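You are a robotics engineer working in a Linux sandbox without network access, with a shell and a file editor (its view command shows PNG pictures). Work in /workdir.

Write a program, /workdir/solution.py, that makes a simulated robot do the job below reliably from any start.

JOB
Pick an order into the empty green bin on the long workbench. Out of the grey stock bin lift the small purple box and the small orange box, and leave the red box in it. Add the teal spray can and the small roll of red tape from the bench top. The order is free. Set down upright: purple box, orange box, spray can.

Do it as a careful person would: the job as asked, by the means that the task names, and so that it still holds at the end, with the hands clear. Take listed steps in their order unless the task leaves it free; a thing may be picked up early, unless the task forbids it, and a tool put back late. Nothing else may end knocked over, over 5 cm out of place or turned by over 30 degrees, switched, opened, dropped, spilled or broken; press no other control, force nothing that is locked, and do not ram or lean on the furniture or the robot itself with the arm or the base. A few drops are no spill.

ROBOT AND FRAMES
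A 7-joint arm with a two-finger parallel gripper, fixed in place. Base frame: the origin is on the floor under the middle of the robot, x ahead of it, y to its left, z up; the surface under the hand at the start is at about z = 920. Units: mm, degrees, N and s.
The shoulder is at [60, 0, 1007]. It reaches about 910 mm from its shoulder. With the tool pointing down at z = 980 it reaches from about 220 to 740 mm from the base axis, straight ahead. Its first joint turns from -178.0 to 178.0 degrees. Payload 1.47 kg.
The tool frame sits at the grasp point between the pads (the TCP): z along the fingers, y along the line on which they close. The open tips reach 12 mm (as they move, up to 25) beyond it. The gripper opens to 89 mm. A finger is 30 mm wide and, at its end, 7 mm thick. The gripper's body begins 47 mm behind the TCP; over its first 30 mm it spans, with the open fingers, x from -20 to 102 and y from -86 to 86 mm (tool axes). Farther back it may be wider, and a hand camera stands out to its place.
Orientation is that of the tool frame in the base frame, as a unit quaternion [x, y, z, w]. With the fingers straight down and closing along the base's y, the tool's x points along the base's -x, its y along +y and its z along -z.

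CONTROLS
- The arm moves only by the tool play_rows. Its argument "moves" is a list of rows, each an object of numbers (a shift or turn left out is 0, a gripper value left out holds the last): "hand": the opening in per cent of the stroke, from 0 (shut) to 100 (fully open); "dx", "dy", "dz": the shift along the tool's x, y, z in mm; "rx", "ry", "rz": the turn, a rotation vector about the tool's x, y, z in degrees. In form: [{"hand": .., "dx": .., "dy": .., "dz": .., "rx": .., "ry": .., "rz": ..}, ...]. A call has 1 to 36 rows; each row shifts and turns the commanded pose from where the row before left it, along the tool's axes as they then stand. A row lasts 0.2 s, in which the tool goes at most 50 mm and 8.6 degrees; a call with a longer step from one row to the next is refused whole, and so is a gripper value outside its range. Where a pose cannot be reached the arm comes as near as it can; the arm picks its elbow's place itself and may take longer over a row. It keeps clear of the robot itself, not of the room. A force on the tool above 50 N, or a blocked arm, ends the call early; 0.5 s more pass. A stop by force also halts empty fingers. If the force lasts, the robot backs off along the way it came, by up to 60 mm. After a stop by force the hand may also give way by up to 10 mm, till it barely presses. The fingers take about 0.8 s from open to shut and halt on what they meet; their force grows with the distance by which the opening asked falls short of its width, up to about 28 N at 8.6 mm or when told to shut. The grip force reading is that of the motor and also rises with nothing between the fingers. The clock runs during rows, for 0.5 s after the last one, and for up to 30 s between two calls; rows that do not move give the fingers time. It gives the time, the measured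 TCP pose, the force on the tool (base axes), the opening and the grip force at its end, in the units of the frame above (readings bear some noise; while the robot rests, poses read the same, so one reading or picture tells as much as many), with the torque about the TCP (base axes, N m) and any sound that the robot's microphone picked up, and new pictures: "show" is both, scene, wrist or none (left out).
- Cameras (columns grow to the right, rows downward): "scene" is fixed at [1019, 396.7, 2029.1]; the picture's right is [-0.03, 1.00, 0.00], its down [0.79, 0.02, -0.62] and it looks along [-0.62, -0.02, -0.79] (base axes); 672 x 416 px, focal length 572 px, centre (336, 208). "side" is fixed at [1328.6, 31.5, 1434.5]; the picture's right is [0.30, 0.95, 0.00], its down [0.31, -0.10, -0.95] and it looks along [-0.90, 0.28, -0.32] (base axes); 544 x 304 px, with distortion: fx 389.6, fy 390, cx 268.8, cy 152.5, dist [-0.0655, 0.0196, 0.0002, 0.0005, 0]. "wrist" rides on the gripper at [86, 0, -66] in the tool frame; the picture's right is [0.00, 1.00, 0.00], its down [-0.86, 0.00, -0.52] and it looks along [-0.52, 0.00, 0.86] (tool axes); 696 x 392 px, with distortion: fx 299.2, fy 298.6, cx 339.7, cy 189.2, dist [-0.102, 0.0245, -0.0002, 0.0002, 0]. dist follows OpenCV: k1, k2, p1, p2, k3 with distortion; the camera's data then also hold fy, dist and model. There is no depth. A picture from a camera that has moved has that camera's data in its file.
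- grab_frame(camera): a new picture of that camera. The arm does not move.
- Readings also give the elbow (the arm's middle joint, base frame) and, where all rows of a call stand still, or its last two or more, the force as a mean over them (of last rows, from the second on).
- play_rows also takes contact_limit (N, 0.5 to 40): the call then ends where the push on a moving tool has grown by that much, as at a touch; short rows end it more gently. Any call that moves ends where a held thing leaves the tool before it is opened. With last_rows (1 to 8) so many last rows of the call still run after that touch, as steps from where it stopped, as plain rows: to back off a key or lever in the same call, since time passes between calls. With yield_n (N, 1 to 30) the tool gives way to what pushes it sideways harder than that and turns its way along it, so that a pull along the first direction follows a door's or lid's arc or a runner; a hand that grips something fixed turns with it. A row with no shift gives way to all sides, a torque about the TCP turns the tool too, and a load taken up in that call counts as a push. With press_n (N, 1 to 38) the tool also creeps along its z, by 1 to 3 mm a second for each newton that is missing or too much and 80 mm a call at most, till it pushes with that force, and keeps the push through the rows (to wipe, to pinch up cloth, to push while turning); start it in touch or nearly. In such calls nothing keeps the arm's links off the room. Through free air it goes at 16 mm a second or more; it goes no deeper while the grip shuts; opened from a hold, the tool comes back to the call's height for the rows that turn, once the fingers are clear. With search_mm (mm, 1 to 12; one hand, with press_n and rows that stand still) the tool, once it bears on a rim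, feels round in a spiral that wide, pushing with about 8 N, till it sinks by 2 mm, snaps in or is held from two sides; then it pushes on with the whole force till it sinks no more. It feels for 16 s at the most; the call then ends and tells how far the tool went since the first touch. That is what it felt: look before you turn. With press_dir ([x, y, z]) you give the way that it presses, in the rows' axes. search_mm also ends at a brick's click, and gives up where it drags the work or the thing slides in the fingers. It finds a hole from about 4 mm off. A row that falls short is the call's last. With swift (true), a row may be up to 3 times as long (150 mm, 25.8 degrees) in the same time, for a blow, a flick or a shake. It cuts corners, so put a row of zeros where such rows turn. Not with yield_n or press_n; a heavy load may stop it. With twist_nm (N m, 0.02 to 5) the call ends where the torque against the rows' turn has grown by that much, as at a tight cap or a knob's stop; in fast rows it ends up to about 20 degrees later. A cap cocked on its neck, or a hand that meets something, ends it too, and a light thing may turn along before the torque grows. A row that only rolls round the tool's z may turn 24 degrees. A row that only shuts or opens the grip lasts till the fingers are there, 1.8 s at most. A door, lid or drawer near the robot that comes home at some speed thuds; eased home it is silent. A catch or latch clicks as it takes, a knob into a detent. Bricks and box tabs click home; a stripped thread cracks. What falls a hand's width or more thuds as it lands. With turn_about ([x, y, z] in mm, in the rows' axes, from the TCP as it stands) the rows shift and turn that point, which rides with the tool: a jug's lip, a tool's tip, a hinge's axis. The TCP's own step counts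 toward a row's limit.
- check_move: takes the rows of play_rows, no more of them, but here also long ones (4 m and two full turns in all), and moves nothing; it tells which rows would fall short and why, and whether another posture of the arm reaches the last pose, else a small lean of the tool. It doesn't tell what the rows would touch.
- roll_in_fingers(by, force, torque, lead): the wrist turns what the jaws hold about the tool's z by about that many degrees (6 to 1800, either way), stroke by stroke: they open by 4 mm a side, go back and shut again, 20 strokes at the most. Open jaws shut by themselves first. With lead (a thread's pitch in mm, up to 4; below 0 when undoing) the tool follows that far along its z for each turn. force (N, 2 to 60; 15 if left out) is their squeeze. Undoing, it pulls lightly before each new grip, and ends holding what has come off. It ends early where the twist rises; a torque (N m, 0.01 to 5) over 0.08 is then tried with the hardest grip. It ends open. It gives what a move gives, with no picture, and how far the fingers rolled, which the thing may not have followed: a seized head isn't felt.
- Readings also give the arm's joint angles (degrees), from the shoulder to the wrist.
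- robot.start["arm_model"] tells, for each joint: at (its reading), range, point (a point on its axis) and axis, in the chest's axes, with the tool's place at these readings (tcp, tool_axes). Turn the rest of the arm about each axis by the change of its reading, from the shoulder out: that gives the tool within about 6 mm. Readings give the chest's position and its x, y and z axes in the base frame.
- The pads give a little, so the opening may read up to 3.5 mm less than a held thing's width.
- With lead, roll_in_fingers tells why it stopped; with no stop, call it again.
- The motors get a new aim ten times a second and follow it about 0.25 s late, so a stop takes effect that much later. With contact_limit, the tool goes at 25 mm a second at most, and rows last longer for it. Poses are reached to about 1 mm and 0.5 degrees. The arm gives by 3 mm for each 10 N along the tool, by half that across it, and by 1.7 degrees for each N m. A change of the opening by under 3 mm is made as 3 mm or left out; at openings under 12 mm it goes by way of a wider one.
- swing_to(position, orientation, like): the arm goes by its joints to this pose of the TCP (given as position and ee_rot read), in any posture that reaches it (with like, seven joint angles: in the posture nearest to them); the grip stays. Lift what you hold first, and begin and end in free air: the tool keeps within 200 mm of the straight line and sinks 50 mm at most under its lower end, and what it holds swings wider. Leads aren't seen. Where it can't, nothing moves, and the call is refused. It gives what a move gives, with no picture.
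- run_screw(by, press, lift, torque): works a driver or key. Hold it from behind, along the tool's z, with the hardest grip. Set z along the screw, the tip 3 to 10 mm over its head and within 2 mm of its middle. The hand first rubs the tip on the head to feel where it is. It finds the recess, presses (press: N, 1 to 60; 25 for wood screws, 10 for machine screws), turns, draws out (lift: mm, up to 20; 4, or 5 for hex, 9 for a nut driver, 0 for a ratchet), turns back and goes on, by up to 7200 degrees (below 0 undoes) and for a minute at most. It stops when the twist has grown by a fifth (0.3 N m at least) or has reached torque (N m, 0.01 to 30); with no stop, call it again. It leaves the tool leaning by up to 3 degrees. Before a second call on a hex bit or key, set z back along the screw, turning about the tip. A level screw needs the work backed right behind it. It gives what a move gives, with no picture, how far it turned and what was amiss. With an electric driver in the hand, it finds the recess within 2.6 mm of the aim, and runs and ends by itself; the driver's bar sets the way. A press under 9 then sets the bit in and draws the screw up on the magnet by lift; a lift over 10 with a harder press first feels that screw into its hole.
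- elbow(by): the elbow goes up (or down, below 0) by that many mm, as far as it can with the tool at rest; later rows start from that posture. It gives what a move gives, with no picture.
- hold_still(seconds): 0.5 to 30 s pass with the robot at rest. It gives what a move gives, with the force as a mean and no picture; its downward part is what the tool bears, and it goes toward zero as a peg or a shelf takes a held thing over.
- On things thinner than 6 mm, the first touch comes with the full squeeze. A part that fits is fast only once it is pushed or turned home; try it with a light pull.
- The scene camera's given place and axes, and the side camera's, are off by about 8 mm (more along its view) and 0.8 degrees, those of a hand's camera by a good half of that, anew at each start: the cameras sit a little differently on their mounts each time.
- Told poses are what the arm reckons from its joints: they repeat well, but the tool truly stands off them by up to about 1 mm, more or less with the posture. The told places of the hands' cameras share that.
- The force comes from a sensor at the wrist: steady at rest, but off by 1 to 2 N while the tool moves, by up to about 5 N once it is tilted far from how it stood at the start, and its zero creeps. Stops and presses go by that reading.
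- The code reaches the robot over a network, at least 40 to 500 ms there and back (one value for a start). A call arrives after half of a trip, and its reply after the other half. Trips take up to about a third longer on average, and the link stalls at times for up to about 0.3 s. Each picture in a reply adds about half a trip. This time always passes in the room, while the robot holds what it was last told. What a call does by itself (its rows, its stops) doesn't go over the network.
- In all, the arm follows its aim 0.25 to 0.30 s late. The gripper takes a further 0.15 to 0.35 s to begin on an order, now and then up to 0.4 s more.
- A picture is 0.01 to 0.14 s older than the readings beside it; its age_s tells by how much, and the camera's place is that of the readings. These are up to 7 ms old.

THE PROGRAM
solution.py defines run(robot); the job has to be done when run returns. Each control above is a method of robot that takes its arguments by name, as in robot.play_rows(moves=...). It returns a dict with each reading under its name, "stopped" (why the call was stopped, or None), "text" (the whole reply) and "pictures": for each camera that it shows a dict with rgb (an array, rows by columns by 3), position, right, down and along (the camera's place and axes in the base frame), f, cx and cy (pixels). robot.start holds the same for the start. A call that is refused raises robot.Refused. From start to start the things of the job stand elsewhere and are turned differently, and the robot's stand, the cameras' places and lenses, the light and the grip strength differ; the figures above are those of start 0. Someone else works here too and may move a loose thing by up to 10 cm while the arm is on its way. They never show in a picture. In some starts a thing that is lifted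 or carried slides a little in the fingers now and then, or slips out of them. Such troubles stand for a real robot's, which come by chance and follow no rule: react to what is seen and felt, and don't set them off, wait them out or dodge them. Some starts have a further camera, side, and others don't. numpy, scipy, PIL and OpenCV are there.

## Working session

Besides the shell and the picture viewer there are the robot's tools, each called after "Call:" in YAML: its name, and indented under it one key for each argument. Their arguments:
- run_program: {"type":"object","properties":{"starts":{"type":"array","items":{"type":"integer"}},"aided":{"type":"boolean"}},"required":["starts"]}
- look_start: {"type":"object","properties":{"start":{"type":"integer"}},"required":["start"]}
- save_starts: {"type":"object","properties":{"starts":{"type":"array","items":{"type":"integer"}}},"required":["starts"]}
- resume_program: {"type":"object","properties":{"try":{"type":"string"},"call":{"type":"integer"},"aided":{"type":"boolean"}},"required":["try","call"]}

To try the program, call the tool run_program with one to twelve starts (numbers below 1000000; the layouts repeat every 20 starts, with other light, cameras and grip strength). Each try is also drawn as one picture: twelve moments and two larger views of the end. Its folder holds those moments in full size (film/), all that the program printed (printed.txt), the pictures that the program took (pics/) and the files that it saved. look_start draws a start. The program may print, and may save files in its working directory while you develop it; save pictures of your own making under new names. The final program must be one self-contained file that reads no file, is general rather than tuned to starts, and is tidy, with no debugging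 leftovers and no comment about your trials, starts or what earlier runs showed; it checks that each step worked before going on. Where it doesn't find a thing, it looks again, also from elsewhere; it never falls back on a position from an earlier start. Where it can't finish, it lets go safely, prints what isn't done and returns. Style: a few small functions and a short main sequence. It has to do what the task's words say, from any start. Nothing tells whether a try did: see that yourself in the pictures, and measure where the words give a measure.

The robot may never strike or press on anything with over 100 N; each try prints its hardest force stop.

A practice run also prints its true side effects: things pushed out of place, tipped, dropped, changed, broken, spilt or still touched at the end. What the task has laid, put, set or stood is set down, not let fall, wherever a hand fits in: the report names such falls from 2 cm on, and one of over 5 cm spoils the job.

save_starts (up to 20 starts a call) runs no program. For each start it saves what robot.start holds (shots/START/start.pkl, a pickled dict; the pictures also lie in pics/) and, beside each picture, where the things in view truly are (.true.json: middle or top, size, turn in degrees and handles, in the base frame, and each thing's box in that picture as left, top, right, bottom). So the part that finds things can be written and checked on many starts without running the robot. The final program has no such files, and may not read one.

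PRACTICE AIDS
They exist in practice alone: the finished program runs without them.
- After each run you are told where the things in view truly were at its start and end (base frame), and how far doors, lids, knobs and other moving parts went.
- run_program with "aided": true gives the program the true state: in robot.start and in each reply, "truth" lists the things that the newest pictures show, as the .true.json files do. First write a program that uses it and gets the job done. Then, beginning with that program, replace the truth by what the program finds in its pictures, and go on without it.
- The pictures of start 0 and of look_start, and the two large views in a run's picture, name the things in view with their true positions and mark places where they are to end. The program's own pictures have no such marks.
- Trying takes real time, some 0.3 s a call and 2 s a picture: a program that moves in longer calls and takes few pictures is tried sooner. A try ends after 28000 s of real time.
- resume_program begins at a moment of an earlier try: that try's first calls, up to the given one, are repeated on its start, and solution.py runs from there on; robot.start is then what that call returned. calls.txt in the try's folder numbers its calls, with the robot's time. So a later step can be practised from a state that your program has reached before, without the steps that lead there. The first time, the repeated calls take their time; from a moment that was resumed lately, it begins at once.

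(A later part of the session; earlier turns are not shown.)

Call:
run_program:
  starts: [116,117,118,115]

```text
start 116: the program ran to its end; ended at 370 s after 214 calls; force stops 0; side effects: none; picture: runs/028_start116/film.png
truly, at the start (base frame, mm): rivets box middle [134.0, 460.0, 965.0], turned -135.0 degrees; green parts bin top [389.0, 219.0, 923.0], turned -135.0 degrees; wall anchors box middle [35.0, 559.0, 965.0], turned -135.0 degrees; starting fluid spray can middle [530.0, 354.0, 1020.0], turned 55.0 degrees; electrical tape roll middle [152.0, 235.0, 929.0], turned 45.0 degrees; parts bin middle [113.0, 537.0, 980.0], turned -135.0 degrees; roofing nails box middle [148.0, 573.0, 965.0], turned -135.0 degrees; duct tape roll middle [387.0, 670.0, 1211.0], turned -45.0 degrees; parts bin middle [389.0, 219.0, 980.0], turned -135.0 degrees; friction tape roll middle [420.0, 703.0, 1211.0], turned -45.0 degrees; emery cloth roll middle [452.0, 735.0, 1211.0], turned -45.0 degrees; quart varnish can middle [500.0, 646.0, 981.0], turned -17.0 degrees; quart trim enamel can middle [403.0, 734.0, 981.0], turned -44.0 degrees; quart floor paint can middle [588.0, 550.0, 981.0], turned 21.0 degrees; masking tape roll middle [485.0, 768.0, 1211.0], turned -45.0 degrees
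truly, at the end (base frame, mm): rivets box middle [315.0, 243.0, 965.0], turned -136.0 degrees; green parts bin top [389.0, 219.0, 923.0], turned -135.0 degrees; wall anchors box middle [414.0, 145.0, 965.0], turned -135.0 degrees; starting fluid spray can middle [424.0, 252.0, 1023.0], turned 48.0 degrees; electrical tape roll middle [375.0, 204.0, 932.0], turned 6.0 degrees; parts bin middle [389.0, 219.0, 980.0], turned -135.0 degrees

start 117: the program ran to its end; ended at 452 s after 242 calls; force stops 0; side effects: none; picture: runs/028_start117/film.png
truly, at the start (base frame, mm): rivets box middle [99.0, 566.0, 965.0], turned -135.0 degrees; green parts bin top [279.0, 349.0, 923.0], turned -46.0 degrees; wall anchors box middle [0.0, 665.0, 965.0], turned -135.0 degrees; starting fluid spray can middle [419.0, 545.0, 1020.0], turned -161.0 degrees; electrical tape roll middle [37.0, 423.0, 929.0], turned -126.0 degrees; parts bin middle [78.0, 643.0, 980.0], turned -135.0 degrees; roofing nails box middle [113.0, 679.0, 965.0], turned -135.0 degrees; parts bin middle [279.0, 349.0, 980.0], turned -46.0 degrees; duct tape roll middle [352.0, 776.0, 1211.0], turned -45.0 degrees
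truly, at the end (base frame, mm): rivets box middle [255.0, 274.0, 965.0], turned -47.0 degrees; green parts bin top [279.0, 349.0, 923.0], turned -46.0 degrees; wall anchors box middle [353.0, 372.0, 965.0], turned 134.0 degrees; starting fluid spray can middle [246.0, 381.0, 1023.0], turned -159.0 degrees; electrical tape roll middle [299.0, 329.0, 932.0], turned -122.0 degrees; parts bin middle [279.0, 349.0, 980.0], turned -46.0 degrees
tape: it slipped out of the hand

start 118: the program ran to its end; ended at 329 s after 211 calls; force stops 0; side effects: none; picture: runs/028_start118/film.png
truly, at the start (base frame, mm): rivets box middle [134.0, 530.0, 965.0], turned -135.0 degrees; green parts bin top [392.0, 262.0, 923.0], turned 154.0 degrees; wall anchors box middle [35.0, 629.0, 965.0], turned -135.0 degrees; starting fluid spray can middle [632.0, 423.0, 1020.0], turned 133.0 degrees; electrical tape roll middle [195.0, 396.0, 929.0], turned -168.0 degrees; parts bin middle [392.0, 262.0, 980.0], turned 154.0 degrees
truly, at the end (base frame, mm): rivets box middle [391.0, 343.0, 965.0], turned 154.0 degrees; green parts bin top [392.0, 262.0, 923.0], turned 154.0 degrees; wall anchors box middle [328.0, 218.0, 965.0], turned 154.0 degrees; starting fluid spray can middle [434.0, 242.0, 1023.0], turned 131.0 degrees; electrical tape roll middle [366.0, 276.0, 932.0], turned -150.0 degrees; parts bin middle [392.0, 262.0, 980.0], turned 154.0 degrees

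start 115: the program ran to its end; ended at 304 s after 211 calls; force stops 0; side effects: none; picture: runs/028_start115/film.png
truly, at the start (base frame, mm): rivets box middle [205.0, 460.0, 965.0], turned -135.0 degrees; green parts bin top [489.0, 266.0, 923.0], turned 120.0 degrees; wall anchors box middle [106.0, 559.0, 965.0], turned -135.0 degrees; starting fluid spray can middle [720.0, 461.0, 1020.0], turned 68.0 degrees; electrical tape roll middle [206.0, 275.0, 929.0], turned 162.0 degrees; parts bin middle [489.0, 266.0, 980.0], turned 120.0 degrees
truly, at the end (base frame, mm): rivets box middle [413.0, 237.0, 965.0], turned -151.0 degrees; green parts bin top [489.0, 266.0, 923.0], turned 120.0 degrees; wall anchors box middle [561.0, 325.0, 965.0], turned -150.0 degrees; starting fluid spray can middle [513.0, 223.0, 1023.0], turned 62.0 degrees; electrical tape roll middle [482.0, 287.0, 932.0], turned 92.0 degrees; parts bin middle [489.0, 266.0, 980.0], turned 120.0 degrees; duct tape roll middle [458.0, 670.0, 1211.0], turned -45.0 degrees; marking spray can middle [782.0, 399.0, 1020.0], turned 39.0 degrees
```

```bash
cd /workdir; ls; wc -l p_*.py solution.py; cat mk.sh
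```

```text
aided1.py
clouds.pkl
col.py
d_collect.py
d_collect2.py
d_exp.py
d_exp2.py
d_faces.py
d_spy.py
e1.py
ed.py
feats.pkl
hand.pkl
hv.py
lay.py
lib.py
mk.sh
mounts.pkl
mounts2.pkl
old_head.py
old_vision.py
ov.py
p_head.py
p_job.py
p_plan.py
p_reach.py
p_vision.py
pics
ref.pkl
rep.sh
runs
sheet.py
shots
show.py
slides.py
sol_021.py
solution.py
start0
t1.py
t10.py
t11.py
t12.py
t13.pkl
t13.py
t14.py
t15.py
t16.py
t17.py
t18.py
t19.py
t2.py
t20.py
t21.py
t22.py
t23.py
t24.py
t25.py
t26.py
t27.py
t28.py
t29.py
t3.py
t30.py
t31.py
t32.py
t33.py
t34.py
t35.py
t36.py
t37.py
t38.py
t39.py
t4.py
t40.py
t5.py
t6.py
t7.py
t8.py
t9.py
v
   205 p_head.py
   343 p_job.py
   241 p_plan.py
    77 p_reach.py
   241 p_vision.py
  1107 solution.py
  2214 total
cat p_head.py p_vision.py p_reach.py p_plan.py p_job.py $1 $2 > solution.py; python -m pyflakes solution.py 2>/dev/null | head; python -c "import solution"
```

```bash
cd /workdir; cat p_head.py p_vision.py
```

```text
"""Picks an order (two boxes, a spray can, a roll of tape) into the green bin.

Things are found by fitting their outlines to colour masks, other clutter by stereo
from the wrist camera. A tool pose is (x, y, z, heading, tilt): heading is the direction
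of the hand's camera side, and tilt swings the fingers from straight down toward it.
Units are mm and degrees.
"""
import heapq
import itertools
from contextlib import suppress
from copy import copy
from dataclasses import dataclass, replace
from functools import cache

import cv2
import numpy as np
from scipy import ndimage, optimize
from scipy.spatial import ConvexHull, cKDTree
from scipy.spatial.transform import Rotation

BENCH, FLOOR, RIM = 920.0, 923.0, 1040.0  # heights of the bench top, a bin's floor and its rim
WALL = 6.0                                # thickness of a bin's wall
SHOULDER = np.array([60.0, 0.0, 1007.0])
FOLD, REACH = 230.0, 644.0                # least and greatest distance from the shoulder to the wrist
OPENING = 89.0
CAMERA, CAMERA_LEAN = [86, 0, -66], 31    # the hand's camera in the tool frame
EYE = 1390.0                              # height from which the bench is looked over
HOVER = 160.0                             # height over its place from which a load is lowered
SWEEP = np.array([0, 20, 45, 75, 110, 150])  # heights at which a way down or up is checked
TILTS = np.arange(-60, 81, 5)
LEANS = [[0, 30, 0], [0, 60, 0], [30, 0, 0], [60, 0, 0]]  # turns from which a leaning thing is sought
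PRESS_WIDTH = 12.0                        # opening with which the fingertips press on a thing
CELL, CORNER, CELLS = 8, np.array([-600, -904, BENCH]), np.array([220, 250, 64])  # the grid that maps clutter
MAST, MAST_HEAD = [-88, 168], [-75, 190, 1535]
UP = np.array([0.0, 0.0, 1.0])
ORDER = ("tape", "purple box", "orange box", "spray can")
SLOTS = {"tape": (27, 0), "box": (35, 70), "can": (-48, 0)}  # best places, across and along the green bin
RANDOM = np.random.default_rng(0)


# length, width, height and corner radius
SIZES = {"bin": (206, 306, 120, 15), "box": (90, 60, 85, 0), "can": (66, 66, 200, 33), "tape": (60, 60, 19, 30)}
# Shape, colour, the heights and insets of the rings that it is drawn from, and from the bottom up
# which bands between them have that colour (X: all round, w: wide sides, e: ends, .: nowhere).
KINDS = {"green bin": ("bin", "green", (-60, 60), (4, 0), "XXX"),
         "grey bin": ("bin", "grey", (-60, 60), (4, 0), "XXX"),
         "red box": ("box", "red", (-42.5, -10, 32.5, 42.5), 0, "X.wXX"),
         "purple box": ("box", "purple", (-42.5, -5, 32.5, 42.5), 0, "Xw.eX"),
         "orange box": ("box", "orange", (-42.5, -10, 32.5, 42.5), 0, "X.wXX"),
         "spray can": ("can", "teal", (-100, -88, -35, 54, 99), (0, 1.5, 1.5, 2.5, 4.5), "..X.XX"),
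         "tape": ("tape", "red", (-9.5, -9.5, 9.5, 9.5), (11, 0, 0, 11), ".XXX.")}
# middle hue, half of the hue range and least saturation
COLOURS = {"green": (120, 30, 0.35), "teal": (173, 19, 0.33), "purple": (265, 28, 0.25),
           "orange": (20, 8, 0.56), "red": (-2, 14, 0.5)}


# ---------------------------------------------------------------- geometry

def wrap(angle):
    return (np.asarray(angle) + 180) % 360 - 180


def unit(v):
    return v / np.maximum(np.linalg.norm(v, axis=-1, keepdims=True), 1e-9)


def level(angle):
    """The level unit vector in this direction."""
    a = np.radians(angle)
    return np.stack([np.cos(a), np.sin(a), 0 * a], -1)


def direction(v):
    return np.degrees(np.arctan2(v[..., 1], v[..., 0]))


def bearing(point):
    return direction(point[..., :3] - SHOULDER)


def radius(point):
    return np.linalg.norm(point[..., :2] - SHOULDER[:2], axis=-1)


def turn(vector):
    return Rotation.from_rotvec(vector, degrees=True).as_matrix()


def outside(a, b):
    """The distance from a corner, given the distances from its two sides."""
    return np.hypot(np.maximum(a, 0), np.maximum(b, 0)) + np.minimum(np.maximum(a, b), 0)


def grid(*values):
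    return np.stack(np.meshgrid(*values, indexing="ij"), -1).reshape(-1, len(values)).astype(float)


def axes(pose):
    """The tool's x, y and z as columns."""
    ahead, tilt = level(pose[..., 3]), np.radians(pose[..., 4:5])
    x = ahead * np.cos(tilt) + UP * np.sin(tilt)
    z = ahead * np.sin(tilt) - UP * np.cos(tilt)
    return np.stack([x, np.cross(z, x), z], -1)


def rests(name):
    """The ways a thing can rest: upright, on its end, on its side and upside down."""
    return turn([[0, 0, 0], [0, 90, 0], [90, 0, 0], [180, 0, 0]])[:{"bin": 1, "box": 4}.get(KINDS[name][0], 2)]


@cache
def rings(name):
    """A thing's surface about its middle, as rings of points from the bottom up."""
    shape, _, heights, insets, _ = KINDS[name]
    length, width, _, corner = SIZES[shape]
    count = {"box": 4, "bin": 12}.get(shape, 24)
    outward = level((np.arange(count) + 0.5) * 360 / count)
    ring = np.sign(outward) * [length / 2 - corner, width / 2 - corner, 0] + corner * outward
    stack = np.array([ring + UP * z - outward * inset for z, inset in np.broadcast(heights, insets)])
    return np.r_[stack[:1] * UP, stack, stack[-1:] * UP]


@cache
def borders(name):
    """Points where a thing's colour may end in a picture.

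    Each has its place, its piece of the border, its face's normal, and the normal of the
    face beyond the border if that has the colour too.
    """
    here, beside = rings(name), np.roll(rings(name), -1, axis=1)
    corners = np.stack([here[:-1], beside[:-1], beside[1:], here[1:]], 2)
    normals = unit(np.cross(corners[:, :, 2] - corners[:, :, 0], corners[:, :, 3] - corners[:, :, 1]))
    paint = np.array(list(KINDS[name][4]))[:, None]
    normals *= ((paint == "X") | (paint == np.where(abs(normals[..., 1]) > 0.9, "w", "e")))[..., None]
    samples = []
    for (band, side), (k, (up, on)) in itertools.product(np.argwhere(normals.any(-1)),
                                                         enumerate(((-1, 0), (0, 1), (1, 0), (0, -1)))):
        start, end = corners[band, side, [k, (k + 1) % 4]]
        count = int(np.ceil(np.linalg.norm(end - start) / (22 if "bin" in name else 12)))
        beyond = normals[(band + up) % len(normals), (side + on) % normals.shape[1]]
        if beyond @ normals[band, side] < 0.9999:
            samples += [(start + (end - start) * (i + 0.5) / count, (end - start) / count, normals[band, side], beyond)
                        for i in range(count)]
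    return np.array(samples).transpose(1, 0, 2)


@dataclass
class Thing:
    name: str
    centre: np.ndarray
    axes: np.ndarray
    score: float = 0.0

    @property
    def shape(self):
        return KINDS[self.name][0]

    @property
    def half(self):
        return np.array(SIZES[self.shape][:3]) / 2

    @property
    def height(self):
        return 2 * abs(self.axes[2]) @ self.half

    @property
    def lengthwise(self):
        """The longest of its level axes, from its middle to its end."""
        k = np.argmax(self.half * (abs(self.axes[2]) < 0.5))
        return self.axes[:, k] * self.half[k]

    def local(self, points):
        return (points - self.centre) @ self.axes

    def in_hand(self, pose):
        """The thing in the frame of the tool at this pose."""
        return replace(self, centre=(self.centre - pose[:3]) @ axes(pose), axes=axes(pose).T @ self.axes)

    def carried(self, pose):
        """The thing, given in the tool frame, with the tool at this pose."""
        return replace(self, centre=pose[:3] + axes(pose) @ self.centre, axes=axes(pose) @ self.axes)

    def squared(self, k):
        """The thing, turned so that the nearest of its axes lies along axis k of the frame."""
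        own = self.axes[:, np.argmax(abs(self.axes[k]))]
        return replace(self, axes=Rotation.align_vectors(np.eye(3)[k] * own[k], own)[0].as_matrix() @ self.axes)

    def balls(self):
        """Small balls that line it from within."""
        points = self.centre + grid(*(np.linspace(-h, h, int(h / 7) + 2) for h in self.half)) @ self.axes.T
        depth = -self.distance(points)
        return np.c_[points, depth][(depth > -0.1) & (depth < 10)]

    def holds(self, points):
        """Whether the points lie within it, or just over or under it."""
        return (abs(self.local(points)) < self.half + 20 * UP).all(-1)

    def distance(self, points):
        """How far the points are from it, or from its walls if it is a bin."""
        corner = SIZES[self.shape][3]
        x, y, z = np.moveaxis(abs(self.local(points)) - self.half + [corner, corner, 0], -1, 0)
        side = outside(x, y) - corner
        return outside(abs(side + WALL / 2) - WALL / 2 if self.shape == "bin" else side, z)


# ---------------------------------------------------------------- seeing

class View:
    """A picture with its camera. mount is the camera's shift and turn from its told place."""

    def __init__(self, picture, mount=np.zeros(6), bins=()):
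        self.picture, self.rgb, self.bins, self.masks = picture, picture["rgb"], bins, {}
        told = np.array([picture["right"], picture["down"], picture["along"]]).T
        self.position = picture["position"] + told @ mount[:3]
        self.axes = Rotation.from_matrix(told).as_matrix() @ turn(mount[3:])
        self.lens = np.array([[picture["f"], 0, picture["cx"]],
                              [0, picture.get("fy", picture["f"]), picture["cy"]], [0, 0, 1]])
        self.distortion = np.array(picture.get("dist", np.zeros(5)), float)

    def pixels(self, points):
        local = (points - self.position) @ self.axes
        flat = local[..., :2] / np.maximum(local[..., 2:], 1)
        r2 = np.minimum((flat ** 2).sum(-1, keepdims=True), 9)
        bent = flat * (1 + self.distortion[0] * r2 + self.distortion[1] * r2 ** 2)
        return bent * self.lens.diagonal()[:2] + self.lens[:2, 2] - 0.5

    def rays(self, pixels):
        flat = cv2.undistortPoints(np.reshape(pixels, (-1, 1, 2)) + 0.5, self.lens, self.distortion)[:, 0]
        return unit(np.c_[flat, np.ones(len(flat))] @ self.axes.T)

    def on_plane(self, pixels, height):
        rays = self.rays(pixels)
        return self.position + rays * (height - self.position[2]) / np.minimum(rays[:, 2:], -0.01)

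    def hides(self, points, name):
        """Whether the wall of a bin stands before these points of a thing."""
        sight = self.position - points
        exits = points + sight * np.clip((RIM - points[..., 2:]) / np.maximum(sight[..., 2:], 1), 0, 1)
        return np.any([box.holds(points) != box.holds(exits) for box in self.bins if box.name != name], 0)

    def mask(self, colour):
        """How far each pixel has this colour, from 0 to 1."""
        if colour not in self.masks:
            self.masks[colour] = colour_mask(self.rgb, colour)
        return self.masks[colour]

    def sample(self, colour, points):
        """The colour's mask where these points show; NaN outside the picture."""
        return ndimage.map_coordinates(self.mask(colour), self.pixels(points).T[::-1], order=1, cval=np.nan)


def colour_mask(rgb, colour):
    image = cv2.GaussianBlur(rgb.astype(np.float32) / 255, (0, 0), 0.8)
    hue, saturation, value = cv2.split(cv2.cvtColor(image, cv2.COLOR_RGB2HSV))
    if colour == "white":
        return image.min(2)
    if colour == "grey":
        warmth = (image[..., 0] - image[..., 2]) / (value + 0.03)
        return np.clip((0.26 - warmth) / 0.16, 0, 1) * np.clip((0.4 - saturation) / 0.1, 0, 1)
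    middle, spread, least = COLOURS[colour]
    gate = np.clip((spread - abs(wrap(hue - middle))) / 4 + 0.5, 0, 1) * np.clip((saturation - least) / 0.1 + 0.5, 0, 1)
    chroma = gate * saturation * value
    return gate * chroma / np.maximum(cv2.dilate(chroma, np.ones((5, 5))), 0.04)


def outline_score(views, name, centres, turns, band):
    """For each pose of a thing, the share of its borders with its colour inside and not outside."""
    points, piece, face, beyond = borders(name)
    colour, found, expected = KINDS[name][1], 0, 0
    for view in views:
        eyes = np.einsum("nij,ni->nj", turns, view.position - centres)
        grazing = 0.2 * np.linalg.norm(eyes, axis=1, keepdims=True)
        facing = [eyes @ normals.T - (points * normals).sum(1) > grazing for normals in (face, beyond)]
        pose, k = np.nonzero(facing[0] & ~facing[1])
        sight = points[k] - eyes[pose]
        distance = np.linalg.norm(sight, axis=1, keepdims=True)
        outward = np.cross(sight / distance, piece[k])
        place = centres[pose] + np.einsum("nij,nj->ni", turns[pose], points[k])
        step = np.einsum("nij,nj->ni", turns[pose], unit(outward)) * np.maximum(band, 2 * distance / view.lens[0, 0])
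        contrast = view.sample(colour, place - step) - view.sample(colour, place + step)
        shown, weight = ~(np.isnan(contrast) | view.hides(place, name)), np.linalg.norm(outward, axis=1)
        found += np.bincount(pose, weight * np.where(shown, contrast, 0), len(centres))
        expected += np.bincount(pose, weight * np.where(shown, 1, 0.3), len(centres)) + 20
    return found / expected


def fit(views, guess, spread, frame=np.eye(3), others=None):
    """The best pose near the guess, or near the others; spread gives shifts and turns along frame's axes."""
    centres, turns = others or (guess.centre[None], guess.axes[None])
    spread = np.array(spread, float)
    while spread.max() > 0.2:
        parents, steps = RANDOM.integers(len(centres), size=120), RANDOM.normal(size=(120, 6)) * spread
        centres = np.r_[centres, centres[parents] + steps[:, :3] @ frame.T]
        turns = np.r_[turns, turn(steps[:, 3:] @ frame.T) @ turns[parents]]
        scores = outline_score(views, guess.name, centres, turns, np.clip(spread[:3].max() * 0.7, 1, guess.half[1] / 4))
        best = np.argsort(-scores)[:8]
        centres, turns, spread = centres[best], turns[best], spread * 0.7
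    return Thing(guess.name, centres[0], turns[0], scores.max())


def blobs(view, name):
    """The middles of the largest patches of a thing's colour."""
    _, _, stats, middles = cv2.connectedComponentsWithStats((view.mask(KINDS[name][1]) > 0.5).astype(np.uint8))
    return [middles[k] for k in np.argsort(-stats[1:, 4])[:5] + 1 if stats[k, 4] > 40]


def likelihood(view, points):
    """How well these points do for a thing that has a white label and cannot reach through the wall of a bin."""
    astride = any(0.1 < box.holds(points).mean() < 0.9 for box in view.bins)
    return np.nan_to_num(view.sample("white", points)).mean() - astride


def match(view, name, pixel, rest):
    """The best pose in which a thing, resting like this, covers this pixel."""
    guess = Thing(name, np.zeros(3), rest)
    turns = turn(UP * RANDOM.uniform(0, 360, (1200, 1))) @ rest
    inside = np.einsum("nij,nj->ni", turns, RANDOM.uniform(-1, 1, (1200, 3)) * np.minimum(guess.half, 85))
    centres = view.on_plane(pixel, BENCH + abs(rest[2]) @ guess.half + inside[:, 2:]) - inside
    best = fit([view], guess, [12, 12, 0, 0, 0, 8], others=(centres, turns))
    if best.score < 0.3 or abs(rest[2, 2]) > 0.9:
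        return best
    pivot, flip = view.on_plane(pixel, BENCH + best.height)[0], turn(180 * UP)
    twin = fit([view], Thing(name, pivot + flip @ (best.centre - pivot), flip @ best.axes), [8, 8, 0, 0, 0, 2])
    return max(best, twin, key=lambda thing: thing.score + likelihood(view, thing.balls()[:, :3]))


def find(views, name, ways):
    """The best match for a thing anywhere in the first view, in any of these ways to rest; upright if in doubt."""
    pixels = [views[0].lens[:2, 2]] * 2 if name == "grey bin" else blobs(views[0], name)
    found = [match(views[0], name, pixel, rest) for pixel in pixels for rest in ways]
    found = [fit(views, thing, [4, 4, 0, 0, 0, 2]) for thing in found if thing.score > 0.15]
    return max(found, key=lambda thing: thing.score + 0.05 * thing.axes[2, 2], default=None)


def loosened(views, thing):
    """The thing fitted anew, free to lean and to lie higher or lower."""
    ray = unit(thing.centre - views[0].position)
    return fit(views, thing, [20, 4, 4, 6, 6, 6], Rotation.align_vectors(ray, [1, 0, 0])[0].as_matrix())


def recognise(views, name, may_lean):
    """The thing if the views clearly show it: resting flat or, if that fits much better, leaning."""
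    thing = find(views, name, rests(name))
    if may_lean and thing and thing.score < 0.7:
        guesses = [thing] + [find(views, name, [lean]) for lean in turn(LEANS)]
        free = max((loosened(views, guess) for guess in guesses if guess), key=lambda guess: guess.score)
        if free.score > max(thing.score + 0.12, 0.55):
            return free
    return thing if thing and thing.score > 0.45 else None


def track(view, thing):
    """The thing as this view shows it, near where it was or moved by a little; None if it is not clear."""
    seen = fit([view], thing, [4, 4, 0, 0, 0, 2])
    if seen.score < 0.4:
        moved = find([view], thing.name, [thing.axes])
        if moved and moved.score > 0.5 and np.linalg.norm(moved.centre - thing.centre) < 130:
            return moved
    return seen if seen.score > 0.3 else None


def slide(view, thing, closing):
    """How far a held thing has slid down between pads that close along this line."""
    across, along, lean, drop = grid([-2, 0, 2], [-1, 1], [-2, 0, 2], np.arange(0, 41, 2)).T
    centres = thing.centre + np.c_[across, along, -drop] @ [np.cross(closing, UP), closing, UP]
    scores = outline_score([view], thing.name, centres, turn(np.outer(lean, closing)) @ thing.axes, 2) - drop / 400
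    return drop[scores.argmax()] if scores.max() > 0.3 else 0


def calibrate(pictures):
    """The wrist camera's mount that makes the rays to matched features meet."""
    sift, views = cv2.SIFT_create(1500, contrastThreshold=0.015), [View(p) for p in pictures]
    features = [sift.detectAndCompute(cv2.cvtColor(v.rgb, cv2.COLOR_RGB2GRAY), None) for v in views]
    pairs = []
    for i, j in itertools.combinations(range(len(views)), 2):
        if min(len(features[i][0]), len(features[j][0])) < 2:
            continue
        good = [a for a, b in cv2.BFMatcher().knnMatch(features[i][1], features[j][1], k=2)
                if a.distance < 0.75 * b.distance
                and np.hypot(*np.subtract(features[i][0][a.queryIdx].pt, features[j][0][a.trainIdx].pt)) > 5]
        if good:
            pairs.append((i, j, np.array([features[i][0][m.queryIdx].pt for m in good]),
                          np.array([features[j][0][m.trainIdx].pt for m in good])))

    def misses(mount):
        """By how much each pair of rays misses each other, and the bench top."""
        moved, result = [View(p, mount) for p in pictures], [np.zeros((0, 2))]
        for i, j, here, there in pairs:
            a, b, apart = moved[i].rays(here), moved[j].rays(there), moved[j].position - moved[i].position
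            across = np.cross(a, b)
            along = (np.cross(apart, b) * across).sum(1) / np.maximum((across ** 2).sum(1), 1e-6)
            result.append(np.c_[unit(across) @ apart, (moved[i].position[2] + along * a[:, 2] - BENCH) / 2])
        return np.vstack(result)

    mount, doubt = np.zeros(6), np.array([3, 3, 5, 0.4, 0.4, 0.4])
    for limit in (20, 8, 4, 2.5):
        near = np.cumprod(abs(misses(mount)) < limit, axis=1) > 0
        mount = optimize.least_squares(lambda m: np.r_[misses(m)[near] / 2, m / doubt], mount,
                                       loss="soft_l1", f_scale=limit / 8).x
    return mount


def smooth_costs(costs):
    """Semi-global matching: sums the cheapest paths along rows and columns."""
    total = np.zeros_like(costs)
    for axis, step in itertools.product((0, 1), (1, -1)):
        lines, sums = costs.swapaxes(0, axis)[::step], total.swapaxes(0, axis)[::step]
        path = np.zeros_like(lines[0])
        for line, line_sum in zip(lines, sums):
            near = cv2.erode(path, np.ones((1, 3)))
            path = line + np.minimum(np.minimum(path, near + 2), 25)
            path -= path.min(1, keepdims=True)
            line_sum += path
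    return total


def stereo_points(views):
    """Surface points seen in the first of five views; the others lie opposite in pairs around it."""
    def texture(view):
        image = cv2.GaussianBlur(cv2.undistort(view.rgb, view.lens, view.distortion).astype(np.float32), (0, 0), 0.8)
        image = 40 * np.log(image + 25)
        grey = image.mean(2)
        return np.dstack([cv2.Sobel(grey, -1, 1, 0) / 2, cv2.Sobel(grey, -1, 0, 1) / 2, 0.4 * image[..., ::2]])

    middle, textures = views[0], [texture(v) for v in views]
    size, to_rays = middle.rgb.shape[1::-1], middle.axes @ np.linalg.inv(middle.lens)
    nearness = np.linspace(1 / 1100, 1 / 150, 96)
    costs = np.empty((*size[::-1], len(nearness)), np.float32)
    for k, inverse in enumerate(nearness):
        errors = []
        for view, image in zip(views[1:], textures[1:]):
            warp = view.lens @ view.axes.T @ (to_rays + np.outer(middle.position - view.position, [0, 0, inverse]))
            image = cv2.warpPerspective(image, warp, size, flags=cv2.INTER_LINEAR | cv2.WARP_INVERSE_MAP)
            errors.append(cv2.blur(np.minimum(cv2.transform(abs(image - textures[0]), np.ones((1, 4))), 16), (3, 3)))
        costs[..., k] = np.minimum(*errors[:2]) + np.minimum(*errors[2:])
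    levels = cv2.medianBlur(smooth_costs(costs).argmin(2).astype(np.uint8), 5).astype(np.int16) + 1
    cv2.filterSpeckles(levels, 0, 250, 1)
    steady = ndimage.maximum_filter(levels, 5) - ndimage.minimum_filter(levels, 5) <= 2
    costs, off = cv2.blur(costs, (7, 7)), abs(np.arange(len(nearness), dtype=np.int16) + 1 - levels[..., None])
    clear = costs.min(2, where=off > 2, initial=99) > 1.35 * costs.min(2, where=off == 0, initial=99)
    rows, columns = np.nonzero((levels > 1) & (levels < len(nearness)) & steady & clear)
    inverse = cv2.blur(nearness[np.maximum(levels - 1, 0)], (5, 5))[rows, columns, None]
    points = middle.position + np.c_[columns, rows, np.ones(len(rows))] @ to_rays.T / inverse
    cells, counts = np.unique(np.round(points / 8) * 8, axis=0, return_counts=True)
    return cells[(counts >= 3) & (radius(cells) > 230)]
```

```bash
cd /workdir; cat p_reach.py p_plan.py
```

```text
# ---------------------------------------------------------------- the hand and the arm

@cache
def hand_balls(width):
    """Balls (x, y, z and radius in the tool frame) that fill the hand at this opening."""
    pad, tip = width / 2, np.interp(width, [30, 61, 76, 89], [24.5, 20.5, 17, 12])
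    knuckle = [0, np.interp(width, [0, 30, 61, 89], [45, 58, 71, 80]),
               np.interp(width, [0, 30, 61, 89], [-42, -47, -57, -70]), 8]
    side = np.vstack([grid([-11.5, 0, 11.5], [pad + 3.5], tip - np.arange(3.5, 42, 11), [3.5]),
                      grid([0], [pad + 8], tip - np.arange(14, 42, 8), [5]), grid([-7, 7], [pad + 10], [tip - 45], [8]),
                      np.linspace([0, pad + 14, tip - 50, 8], knuckle, 4), np.linspace(knuckle, [0, 45, -85, 8], 3),
                      grid([-10, 5, 20], [10, 41], [-59], [12]), grid([-12, 14], [10, 32], [-85, -112, -140], [21]),
                      grid([-48], [8], [-86, -116], [10]), grid([86, 97], [4], [-71, -87], [11])])
    return np.vstack([side, side * [1, -1, 1, 1], grid([0], [0], [-165, -190, -215, -247], [42]),
                      np.linspace([40, 0, -118, 8], [78, 0, -94, 8], 3)])


def wrist(poses):
    """Where the forearm ends."""
    fingers, out = axes(poses)[..., 2], level(bearing(poses)) + 0.36 * UP
    return poses[..., :3] - 247 * fingers - 76 * unit(out - fingers * (out * fingers).sum(-1, keepdims=True))


def stretch(poses):
    return np.linalg.norm(wrist(poses) - SHOULDER, axis=-1)


def forearm(poses):
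    """Points from the wrist to the elbow."""
    end, distance = wrist(poses), stretch(poses)[..., None]
    along = (end - SHOULDER) / distance
    cosine = np.clip((298 ** 2 + distance ** 2 - 351 ** 2) / (2 * 298 * distance), -1, 1)
    elbow = SHOULDER + 298 * (cosine * along + np.sqrt(1 - cosine ** 2) * unit(UP - along * along[..., 2:]))
    return np.linspace(end, elbow, 6, axis=-2)


def within_reach(poses):
    """The poses, drawn in toward the robot as far as they have to be."""
    poses = np.array(poses, float)
    for _ in range(8):
        poses[..., :3] -= level(bearing(poses)) * np.maximum(stretch(poses) - REACH, 0)[..., None]
    return poses


def apart(a, b):
    """How far two poses differ, in mm or in degrees."""
    return max(np.linalg.norm(a[:3] - b[:3]), *abs(wrap(a[3:] - b[3:])))


def raised(poses, by):
    return within_reach(poses + np.multiply.outer(by, [0, 0, 1, 0, 0]))


def climb(pose, start, end, step=20):
    """Poses from one height over a pose to another."""
    return raised(pose, np.linspace(start, end, int(abs(end - start) / step) + 2)[1:])


def between(start, goal):
    """Poses from start to goal, going round the robot and easing in and out."""
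    ends = np.array([start, goal])
    polar = np.c_[bearing(ends), radius(ends), ends[:, 2], wrap(ends[:, 3] - bearing(ends)), ends[:, 4]]
    swing, out, up, roll, tilt = change = polar[1] - polar[0]
    length = np.linalg.norm([np.radians(swing) * radius(ends).max(), out, up])
    count = int(max(length / 35, np.hypot(abs(swing) + abs(roll), tilt) / 7)) + 1
    around, out, up, roll, tilt = (polar[0] + np.outer(np.r_[np.arange(count) + 0.5, count] / count, change)).T
    return within_reach(np.c_[SHOULDER[:2] + level(around)[:, :2] * out[:, None], up, around + roll, tilt])


def viewpoint(spot, twist=0, farthest=540):
    """A pose high over the bench from which the hand's camera looks at this spot."""
    heading, back = bearing(spot) + twist, radius(spot) - np.clip(radius(spot), 340, farthest)
    eye = np.r_[spot[:2] - back * level(heading)[:2], EYE]
    pose = np.r_[eye, heading, CAMERA_LEAN + np.degrees(np.arctan2(back, EYE - spot[2]))]
    return within_reach(pose - np.r_[axes(pose) @ CAMERA, 0, 0])


# ---------------------------------------------------------------- planning

def ranked(poses, costs, risk):
    """Yields costs and poses, the cheapest first and each orientation once; risks are added as needed."""
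    roll, queue, given = abs(wrap(poses[:, 3] - bearing(poses))), [], set()
    slack = np.minimum(REACH - stretch(poses), (stretch(poses) - FOLD) / 2)
    sideways = abs(np.sin(np.radians(roll)) * np.sin(np.radians(poses[:, 4])))
    costs = costs + roll / 60 + 8 * sideways ** 2 + np.maximum(25 - slack, 0) / 10
    waiting = [k for k in np.argsort(-costs) if roll[k] < 165 and slack[k] > 0 and sideways[k] < 0.6]
    while waiting or queue:
        if queue and not (waiting and costs[waiting[-1]] < queue[0][0]):
            cost, k = heapq.heappop(queue)
            if tuple(poses[k, 3:]) not in given:
                given.add(tuple(poses[k, 3:]))
                yield cost, poses[k]
        else:
            batch, waiting[-40:] = waiting[-40:], []
            for cost, k in zip(costs[batch] + risk(poses[batch]), batch):
                if cost < np.inf:
                    heapq.heappush(queue, (cost, k))


def grip_width(load):
    """How wide a thing, given in the tool frame, is between the pads."""
    return 2 * load.half[np.argmax(abs(load.axes[1]))]


def open_width(load):
    return min(grip_width(load) + 14, OPENING)


def turns_needed(shape, up):
    """How many quarter turns in the hand set a thing upright; up is given in its own axes."""
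    if shape == "tape" or up[2] > 0.98:
        return 0
    return 2 if up[2] < -0.7 or shape == "box" and abs(up[1]) > 0.7 else 1


def holds(thing):
    """Yields, for each pair of sides by which a thing can be gripped, tool poses and their costs."""
    flat = thing.squared(2)
    up, deepest = thing.axes @ flat.axes[2], min(flat.height - 23, 35)
    sides = thing.axes.T[(abs(thing.axes[2]) < 0.35) & (2 * thing.half < OPENING)]
    options = [(direction(side) + np.array([90, -90]), np.linspace(-0.8, 0.8, 9) * thing.half.max()) for side in sides]
    if thing.shape != "box" and abs(thing.axes[2, 2]) > 0.99:
        options = [(bearing(thing.centre) + np.arange(0, 360, 6), [0, -6, -12])]
    for headings, shifts in options:
        shift, depth, heading, tilt = grid(shifts, np.arange(deepest, min(deepest - 7, -2), -3), headings, TILTS).T
        points = thing.centre + np.cross(level(heading + 90), up) * shift[:, None] + np.outer(flat.height / 2 - depth, up)
        lying = thing.shape == "can" and abs(thing.axes[2, 2]) < 0.7
        off_best = abs(thing.local(points)[:, 2] - 50) / 3 if lying else abs(shift)
        yield np.c_[points, heading, tilt], (deepest - depth) / 2 + abs(tilt) / 7 + off_best / 2


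def clutter_field(points):
    """Distances to the clutter on the grid. It is taken as solid under these points and across small holes."""
    tops, cells = np.zeros(CELLS[:2], np.uint8), np.clip(np.round((points - CORNER) / CELL), 0, CELLS - 2).astype(int)
    np.maximum.at(tops, tuple(cells[:, :2].T), cells[:, 2].astype(np.uint8))
    tops = cv2.morphologyEx(tops, cv2.MORPH_CLOSE, cv2.getStructuringElement(cv2.MORPH_ELLIPSE, (7, 7)))
    tops = cv2.medianBlur(tops, 3)
    free = np.arange(CELLS[2]) > np.where(tops, tops, -1.0)[..., None]
    free[0, 0] = False
    return CELL * ndimage.distance_transform_edt(free)


class Bench:
    """What is known of the bench: the things of the job, points on its top, and points on all other clutter."""

    def __init__(self):
        self.things, self.top, self.clutter = {}, np.zeros((0, 2)), np.zeros((0, 3))
        self.field = clutter_field(self.clutter)

    def update(self, things, points=np.zeros((0, 3))):
        self.things.update({thing.name: self.settled(thing) for thing in things})
        self.top = np.r_[self.top, points[abs(points[:, 2] - BENCH) < 12, :2]]
        points = np.r_[self.clutter, points[points[:, 2] > BENCH + 35]]
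        for thing in self.things.values():
            points = points[(thing.distance(points) > 20) & ~thing.holds(points)]
        if not np.array_equal(points, self.clutter):
            self.clutter, self.field = points, clutter_field(points)

    def bins(self):
        return [thing for thing in self.things.values() if thing.shape == "bin"]

    def in_bin(self, points):
        return np.any([box.holds(points) for box in self.bins()], 0)

    def settled(self, thing):
        """The thing resting flat on the bench top or in a bin, if it nearly does."""
        if thing.shape in ("can", "tape"):
            axis = thing.axes[:, 2]
            thing = replace(thing, axes=axes(np.r_[0, 0, 0, direction(axis), np.degrees(np.arccos(-axis[2].clip(-1, 1)))]))
        flat = thing.squared(2)
        rise = (FLOOR if self.in_bin(thing.centre) else BENCH) + flat.height / 2 - thing.centre[2]
        nearly = thing.shape != "bin" and abs(thing.axes[2]).max() > 0.985 and abs(rise) < 12
        return replace(flat, centre=thing.centre + rise * UP) if nearly else thing

    def contents(self):
        """The things of the order that are in the green bin."""
        return [thing for thing in self.things.values()
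                if thing.name in ORDER and self.things["green bin"].holds(thing.centre)]

    def room(self, points, skip=None, radii=0):
        """How far balls are from everything but the thing to skip. Clutter points scatter, so they give a little."""
        cells = np.moveaxis((points - CORNER) / CELL, -1, 0)
        clutter = ndimage.map_coordinates(self.field, cells, order=1, mode="nearest") - radii
        known = [thing.distance(points) - radii for thing in self.things.values() if thing.name != skip]
        return np.min([clutter + 0.5 * np.clip(3 - clutter, 0, 99), *known], 0)

    def lining(self, thing):
        """A thing's balls, drawn back from whatever it now touches."""
        balls = thing.balls()
        resting = np.minimum(self.room(balls[:, :3], thing.name), balls[:, 2] - BENCH)
        return np.c_[balls[:, :3], np.minimum(balls[:, 3], resting - 10)]

    def gaps(self, poses, balls, skip=None):
        """The least room at each pose round the forearm and the balls, which ride with the tool."""
        points = np.hstack([poses[:, None, :3] + balls[..., :3] @ axes(poses).swapaxes(1, 2), forearm(poses)])
        radii = np.c_[np.broadcast_to(balls[..., 3], (len(poses), balls.shape[-2])), np.full((len(poses), 6), 52)]
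        mast = np.minimum(np.linalg.norm(points[..., :2] - MAST, axis=-1) - 30,
                          np.linalg.norm(points - MAST_HEAD, axis=-1) - 110)
        return np.min([self.room(points, skip, radii), 4 * (points[..., 2] - radii - BENCH),
                       np.interp(mast - radii, [-100, 60], [0, 50])], axis=(0, 2))

    def risk(self, poses, *sweeps):
        """The cost of passing close by things. A sweep is balls, their heights over the poses and a thing to skip."""
        gaps = np.full(len(poses), 12.0)
        for balls, heights, skip in sweeps:
            for height in heights:
                left = gaps > 0
                mine = balls[left] if balls.ndim > 2 else balls
                gaps[left] = np.minimum(gaps[left], self.gaps(raised(poses[left], height), mine, skip))
        return np.where(gaps > 0, (12 - gaps) ** 2 / 15 + 12 / np.maximum(gaps, 0.1) - 1, np.inf)

    def routes(self, start, goal, hover, load):
        """Yields ways to a height over the goal, the best first, as three legs: up, across and down."""
        balls = np.vstack([hand_balls(grip_width(load)), load.balls()]) if load else hand_balls(OPENING)
        lowest, ways = min(start[2], goal[2] + hover), []
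        for height in np.arange(lowest - 50 * (lowest > 1200), max(lowest, 1400) + 1, 25):
            across = between(raised(start, height - start[2]), raised(goal, height - goal[2]))
            gap = self.gaps(across, balls, load and load.name).min()
            detour = abs(height - start[2]) + abs(height - goal[2] - hover)
            if gap > 0:
                ways.append((detour / 40 - height / 1000 + max(45 - gap, 0) ** 2 / 15, height, across))
        for _, height, across in sorted(ways)[:4]:
            yield climb(start, 0, height - start[2]), across, climb(goal, height - goal[2], hover)

    def grasps(self, thing):
        """Yields ways to take hold of a thing, with their costs."""
        lining = self.lining(thing)

        def risk(poses):
            load, balls = thing.in_hand(poses[0]), np.tile(lining, (len(poses), 1, 1))
            balls[..., :3] = (balls[..., :3] - poses[:, None, :3]) @ axes(poses)
            shut = np.vstack([hand_balls(grip_width(load)) * [1, inward, 1, 1] for inward in (1, 0.8)])
            return self.risk(poses, (hand_balls(open_width(load)), SWEEP, None),
                             (shut, [0], thing.name), (balls, SWEEP[1:], thing.name))

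        return heapq.merge(*(ranked(poses, costs, risk) for poses, costs in holds(thing)), key=lambda pair: pair[0])

    def open_spots(self, thing, worst):
        """Yields shifts along the surface that take a thing to where a grasp costs less than worst."""
        lining = self.lining(thing)
        ways = level(direction(thing.lengthwise) + np.arange(0, 360, 180 if thing.shape == "can" else 10))
        shifts = np.multiply.outer(np.arange(10, 331, 10), ways)
        clear = self.room(lining[:, :3] + shifts[:, :, None], thing.name, lining[:, 3]).min(2) > 2
        shifts = shifts[np.cumprod(clear, axis=0) > 0]
        ends = (thing.centre + shifts) * [1, 1, 0] + BENCH * UP
        plain = [pose for poses, costs in holds(thing) for pose in poses[costs < costs.min() + 0.1]]
        gaps = [self.gaps(pose + np.c_[shifts, 0 * shifts[:, :2]], hand_balls(OPENING), thing.name) for pose in plain]
        costs = self.crowding(ends, thing.name) + np.linalg.norm(shifts, axis=1) / 100 - np.minimum(np.max(gaps, 0), 15)
        safe = self.is_bare(ends, 40) | self.in_bin(ends)
        for shift in shifts[safe][np.argsort(costs[safe])[:24:3]]:
            moved = replace(thing, centre=thing.centre + shift)
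            trial = copy(self)
            trial.things = {**self.things, thing.name: moved}
            if next(trial.grasps(moved), [np.inf])[0] < worst:
                yield shift

    def presses(self, thing, shift):
        """Yields poses at which the fingertips press on top of a thing and can take it along by this shift."""
        along, heading, tilt = grid(np.linspace(-0.85, 0.85, 9), np.arange(0, 360, 10), np.arange(10, 61, 5)).T
        points = thing.centre + np.outer(along, thing.lengthwise) + UP * thing.height / 2
        poses, balls = np.c_[points, heading, tilt], hand_balls(PRESS_WIDTH)
        poses[:, :3] -= axes(poses) @ [-15, 0, 24.5]
        costs = tilt / 10 + abs(along) * (4 if thing.shape == "can" else 20)
        return ranked(poses, costs, lambda some: np.max(
            [self.risk(some + np.r_[shift * k / 8, 0, 0], (balls, [0] if k % 8 else SWEEP, thing.name)) for k in range(9)], 0))

    def drags(self, thing, worst):
        """Yields pairs of such a pose and such a shift."""
        for shift in self.open_spots(thing, worst):
            yield from ((pose, shift) for _, pose in itertools.islice(self.presses(thing, shift), 3))

    def is_bare(self, spots, size):
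        """Whether bare bench top was seen near the spots, and at least this far all round them."""
        edges = ConvexHull(self.top).equations
        within = (spots[:, :2] @ edges[:, :2].T + edges[:, 2] < -size).all(1)
        return within & (cKDTree(self.top).query(spots[:, :2], 10)[0][:, -1] < 60)

    def crowding(self, spots, skip):
        """The cost of spots on the bench top as places at which to take hold of a thing."""
        return 10 - np.minimum(self.room(spots + 70 * UP, skip), 150) / 15 + abs(radius(spots) - 450) / 50

    def bin_spots(self, load):
        """Spots on the green bin's floor, their costs, and the headings from which to choose."""
        box, flat = self.things["green bin"], grid(np.arange(-60, 61, 4), np.arange(-112, 113, 7))
        side = sum(box.local(thing.centre)[0] for thing in self.contents() if thing.name != load.name)
        across = flat[:, 0] * np.sign(side) if side else abs(flat[:, 0])
        costs = np.linalg.norm(np.c_[across, abs(flat[:, 1])] - SLOTS[load.shape], axis=1) / 8
        spots = box.centre * [1, 1, 0] + flat @ box.axes[:, :2].T + UP * FLOOR
        return spots, costs, direction(box.axes[:, 0]) + np.arange(0, 360, 90 if load.shape == "box" else 15)

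    def bare_spots(self, load):
        """The same for free spots on the bench top, where a thing can be put down to be taken anew."""
        spots = grid(np.arange(-520, 641, 30), np.arange(-580, 581, 30), [BENCH])
        spots = spots[self.is_bare(spots, 70) & (abs(radius(spots) - 460) < 160)]
        return spots, self.crowding(spots, load.name), np.arange(0, 360, 15)

    def places(self, load, start, worst=np.inf):
        """Yields tool poses at which to set a load down, with their costs: in the bin, or on the way there."""
        sweeps = ((hand_balls(open_width(load)), SWEEP, load.name), (hand_balls(grip_width(load)), [0], load.name),
                  (load.balls(), SWEEP + 4, load.name))
        options = []
        for own_up, parked in itertools.product(np.r_[np.eye(3), -np.eye(3)], (False, True)):
            up, turns = load.axes @ own_up, turns_needed(load.shape, own_up)
            tilt, price = np.degrees(np.arctan2(up[0], -up[2])), 25 * (turns + parked)
            if abs(up[1]) < 0.5 and -65 < tilt < 95 and (parked or not turns) and price < worst:
                spots, costs, headings = self.bare_spots(load) if parked else self.bin_spots(load)
                free = np.flatnonzero(self.room(spots + 12 * UP, load.name) > 30)
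                k, heading = grid(free, headings).T
                poses = np.c_[spots[k.astype(int)] + UP * (abs(own_up) @ load.half), heading, np.full(len(k), tilt)]
                poses[:, :3] -= axes(poses) @ load.centre
                roll = abs(wrap(heading - bearing(poses)) - wrap(start[3] - bearing(start)))
                way = np.linalg.norm(poses[:, :2] - start[:2], axis=1) / 200 + roll * (1 + (tilt / 11) ** 2) / 200
                options.append(np.c_[poses, price + costs[k.astype(int)] + way])
        options = np.vstack([np.zeros((0, 6)), *options])
        options = options[options[:, 5] < worst]
        return ranked(options[:, :5], options[:, 5], lambda poses: self.risk(poses, *sweeps))
```

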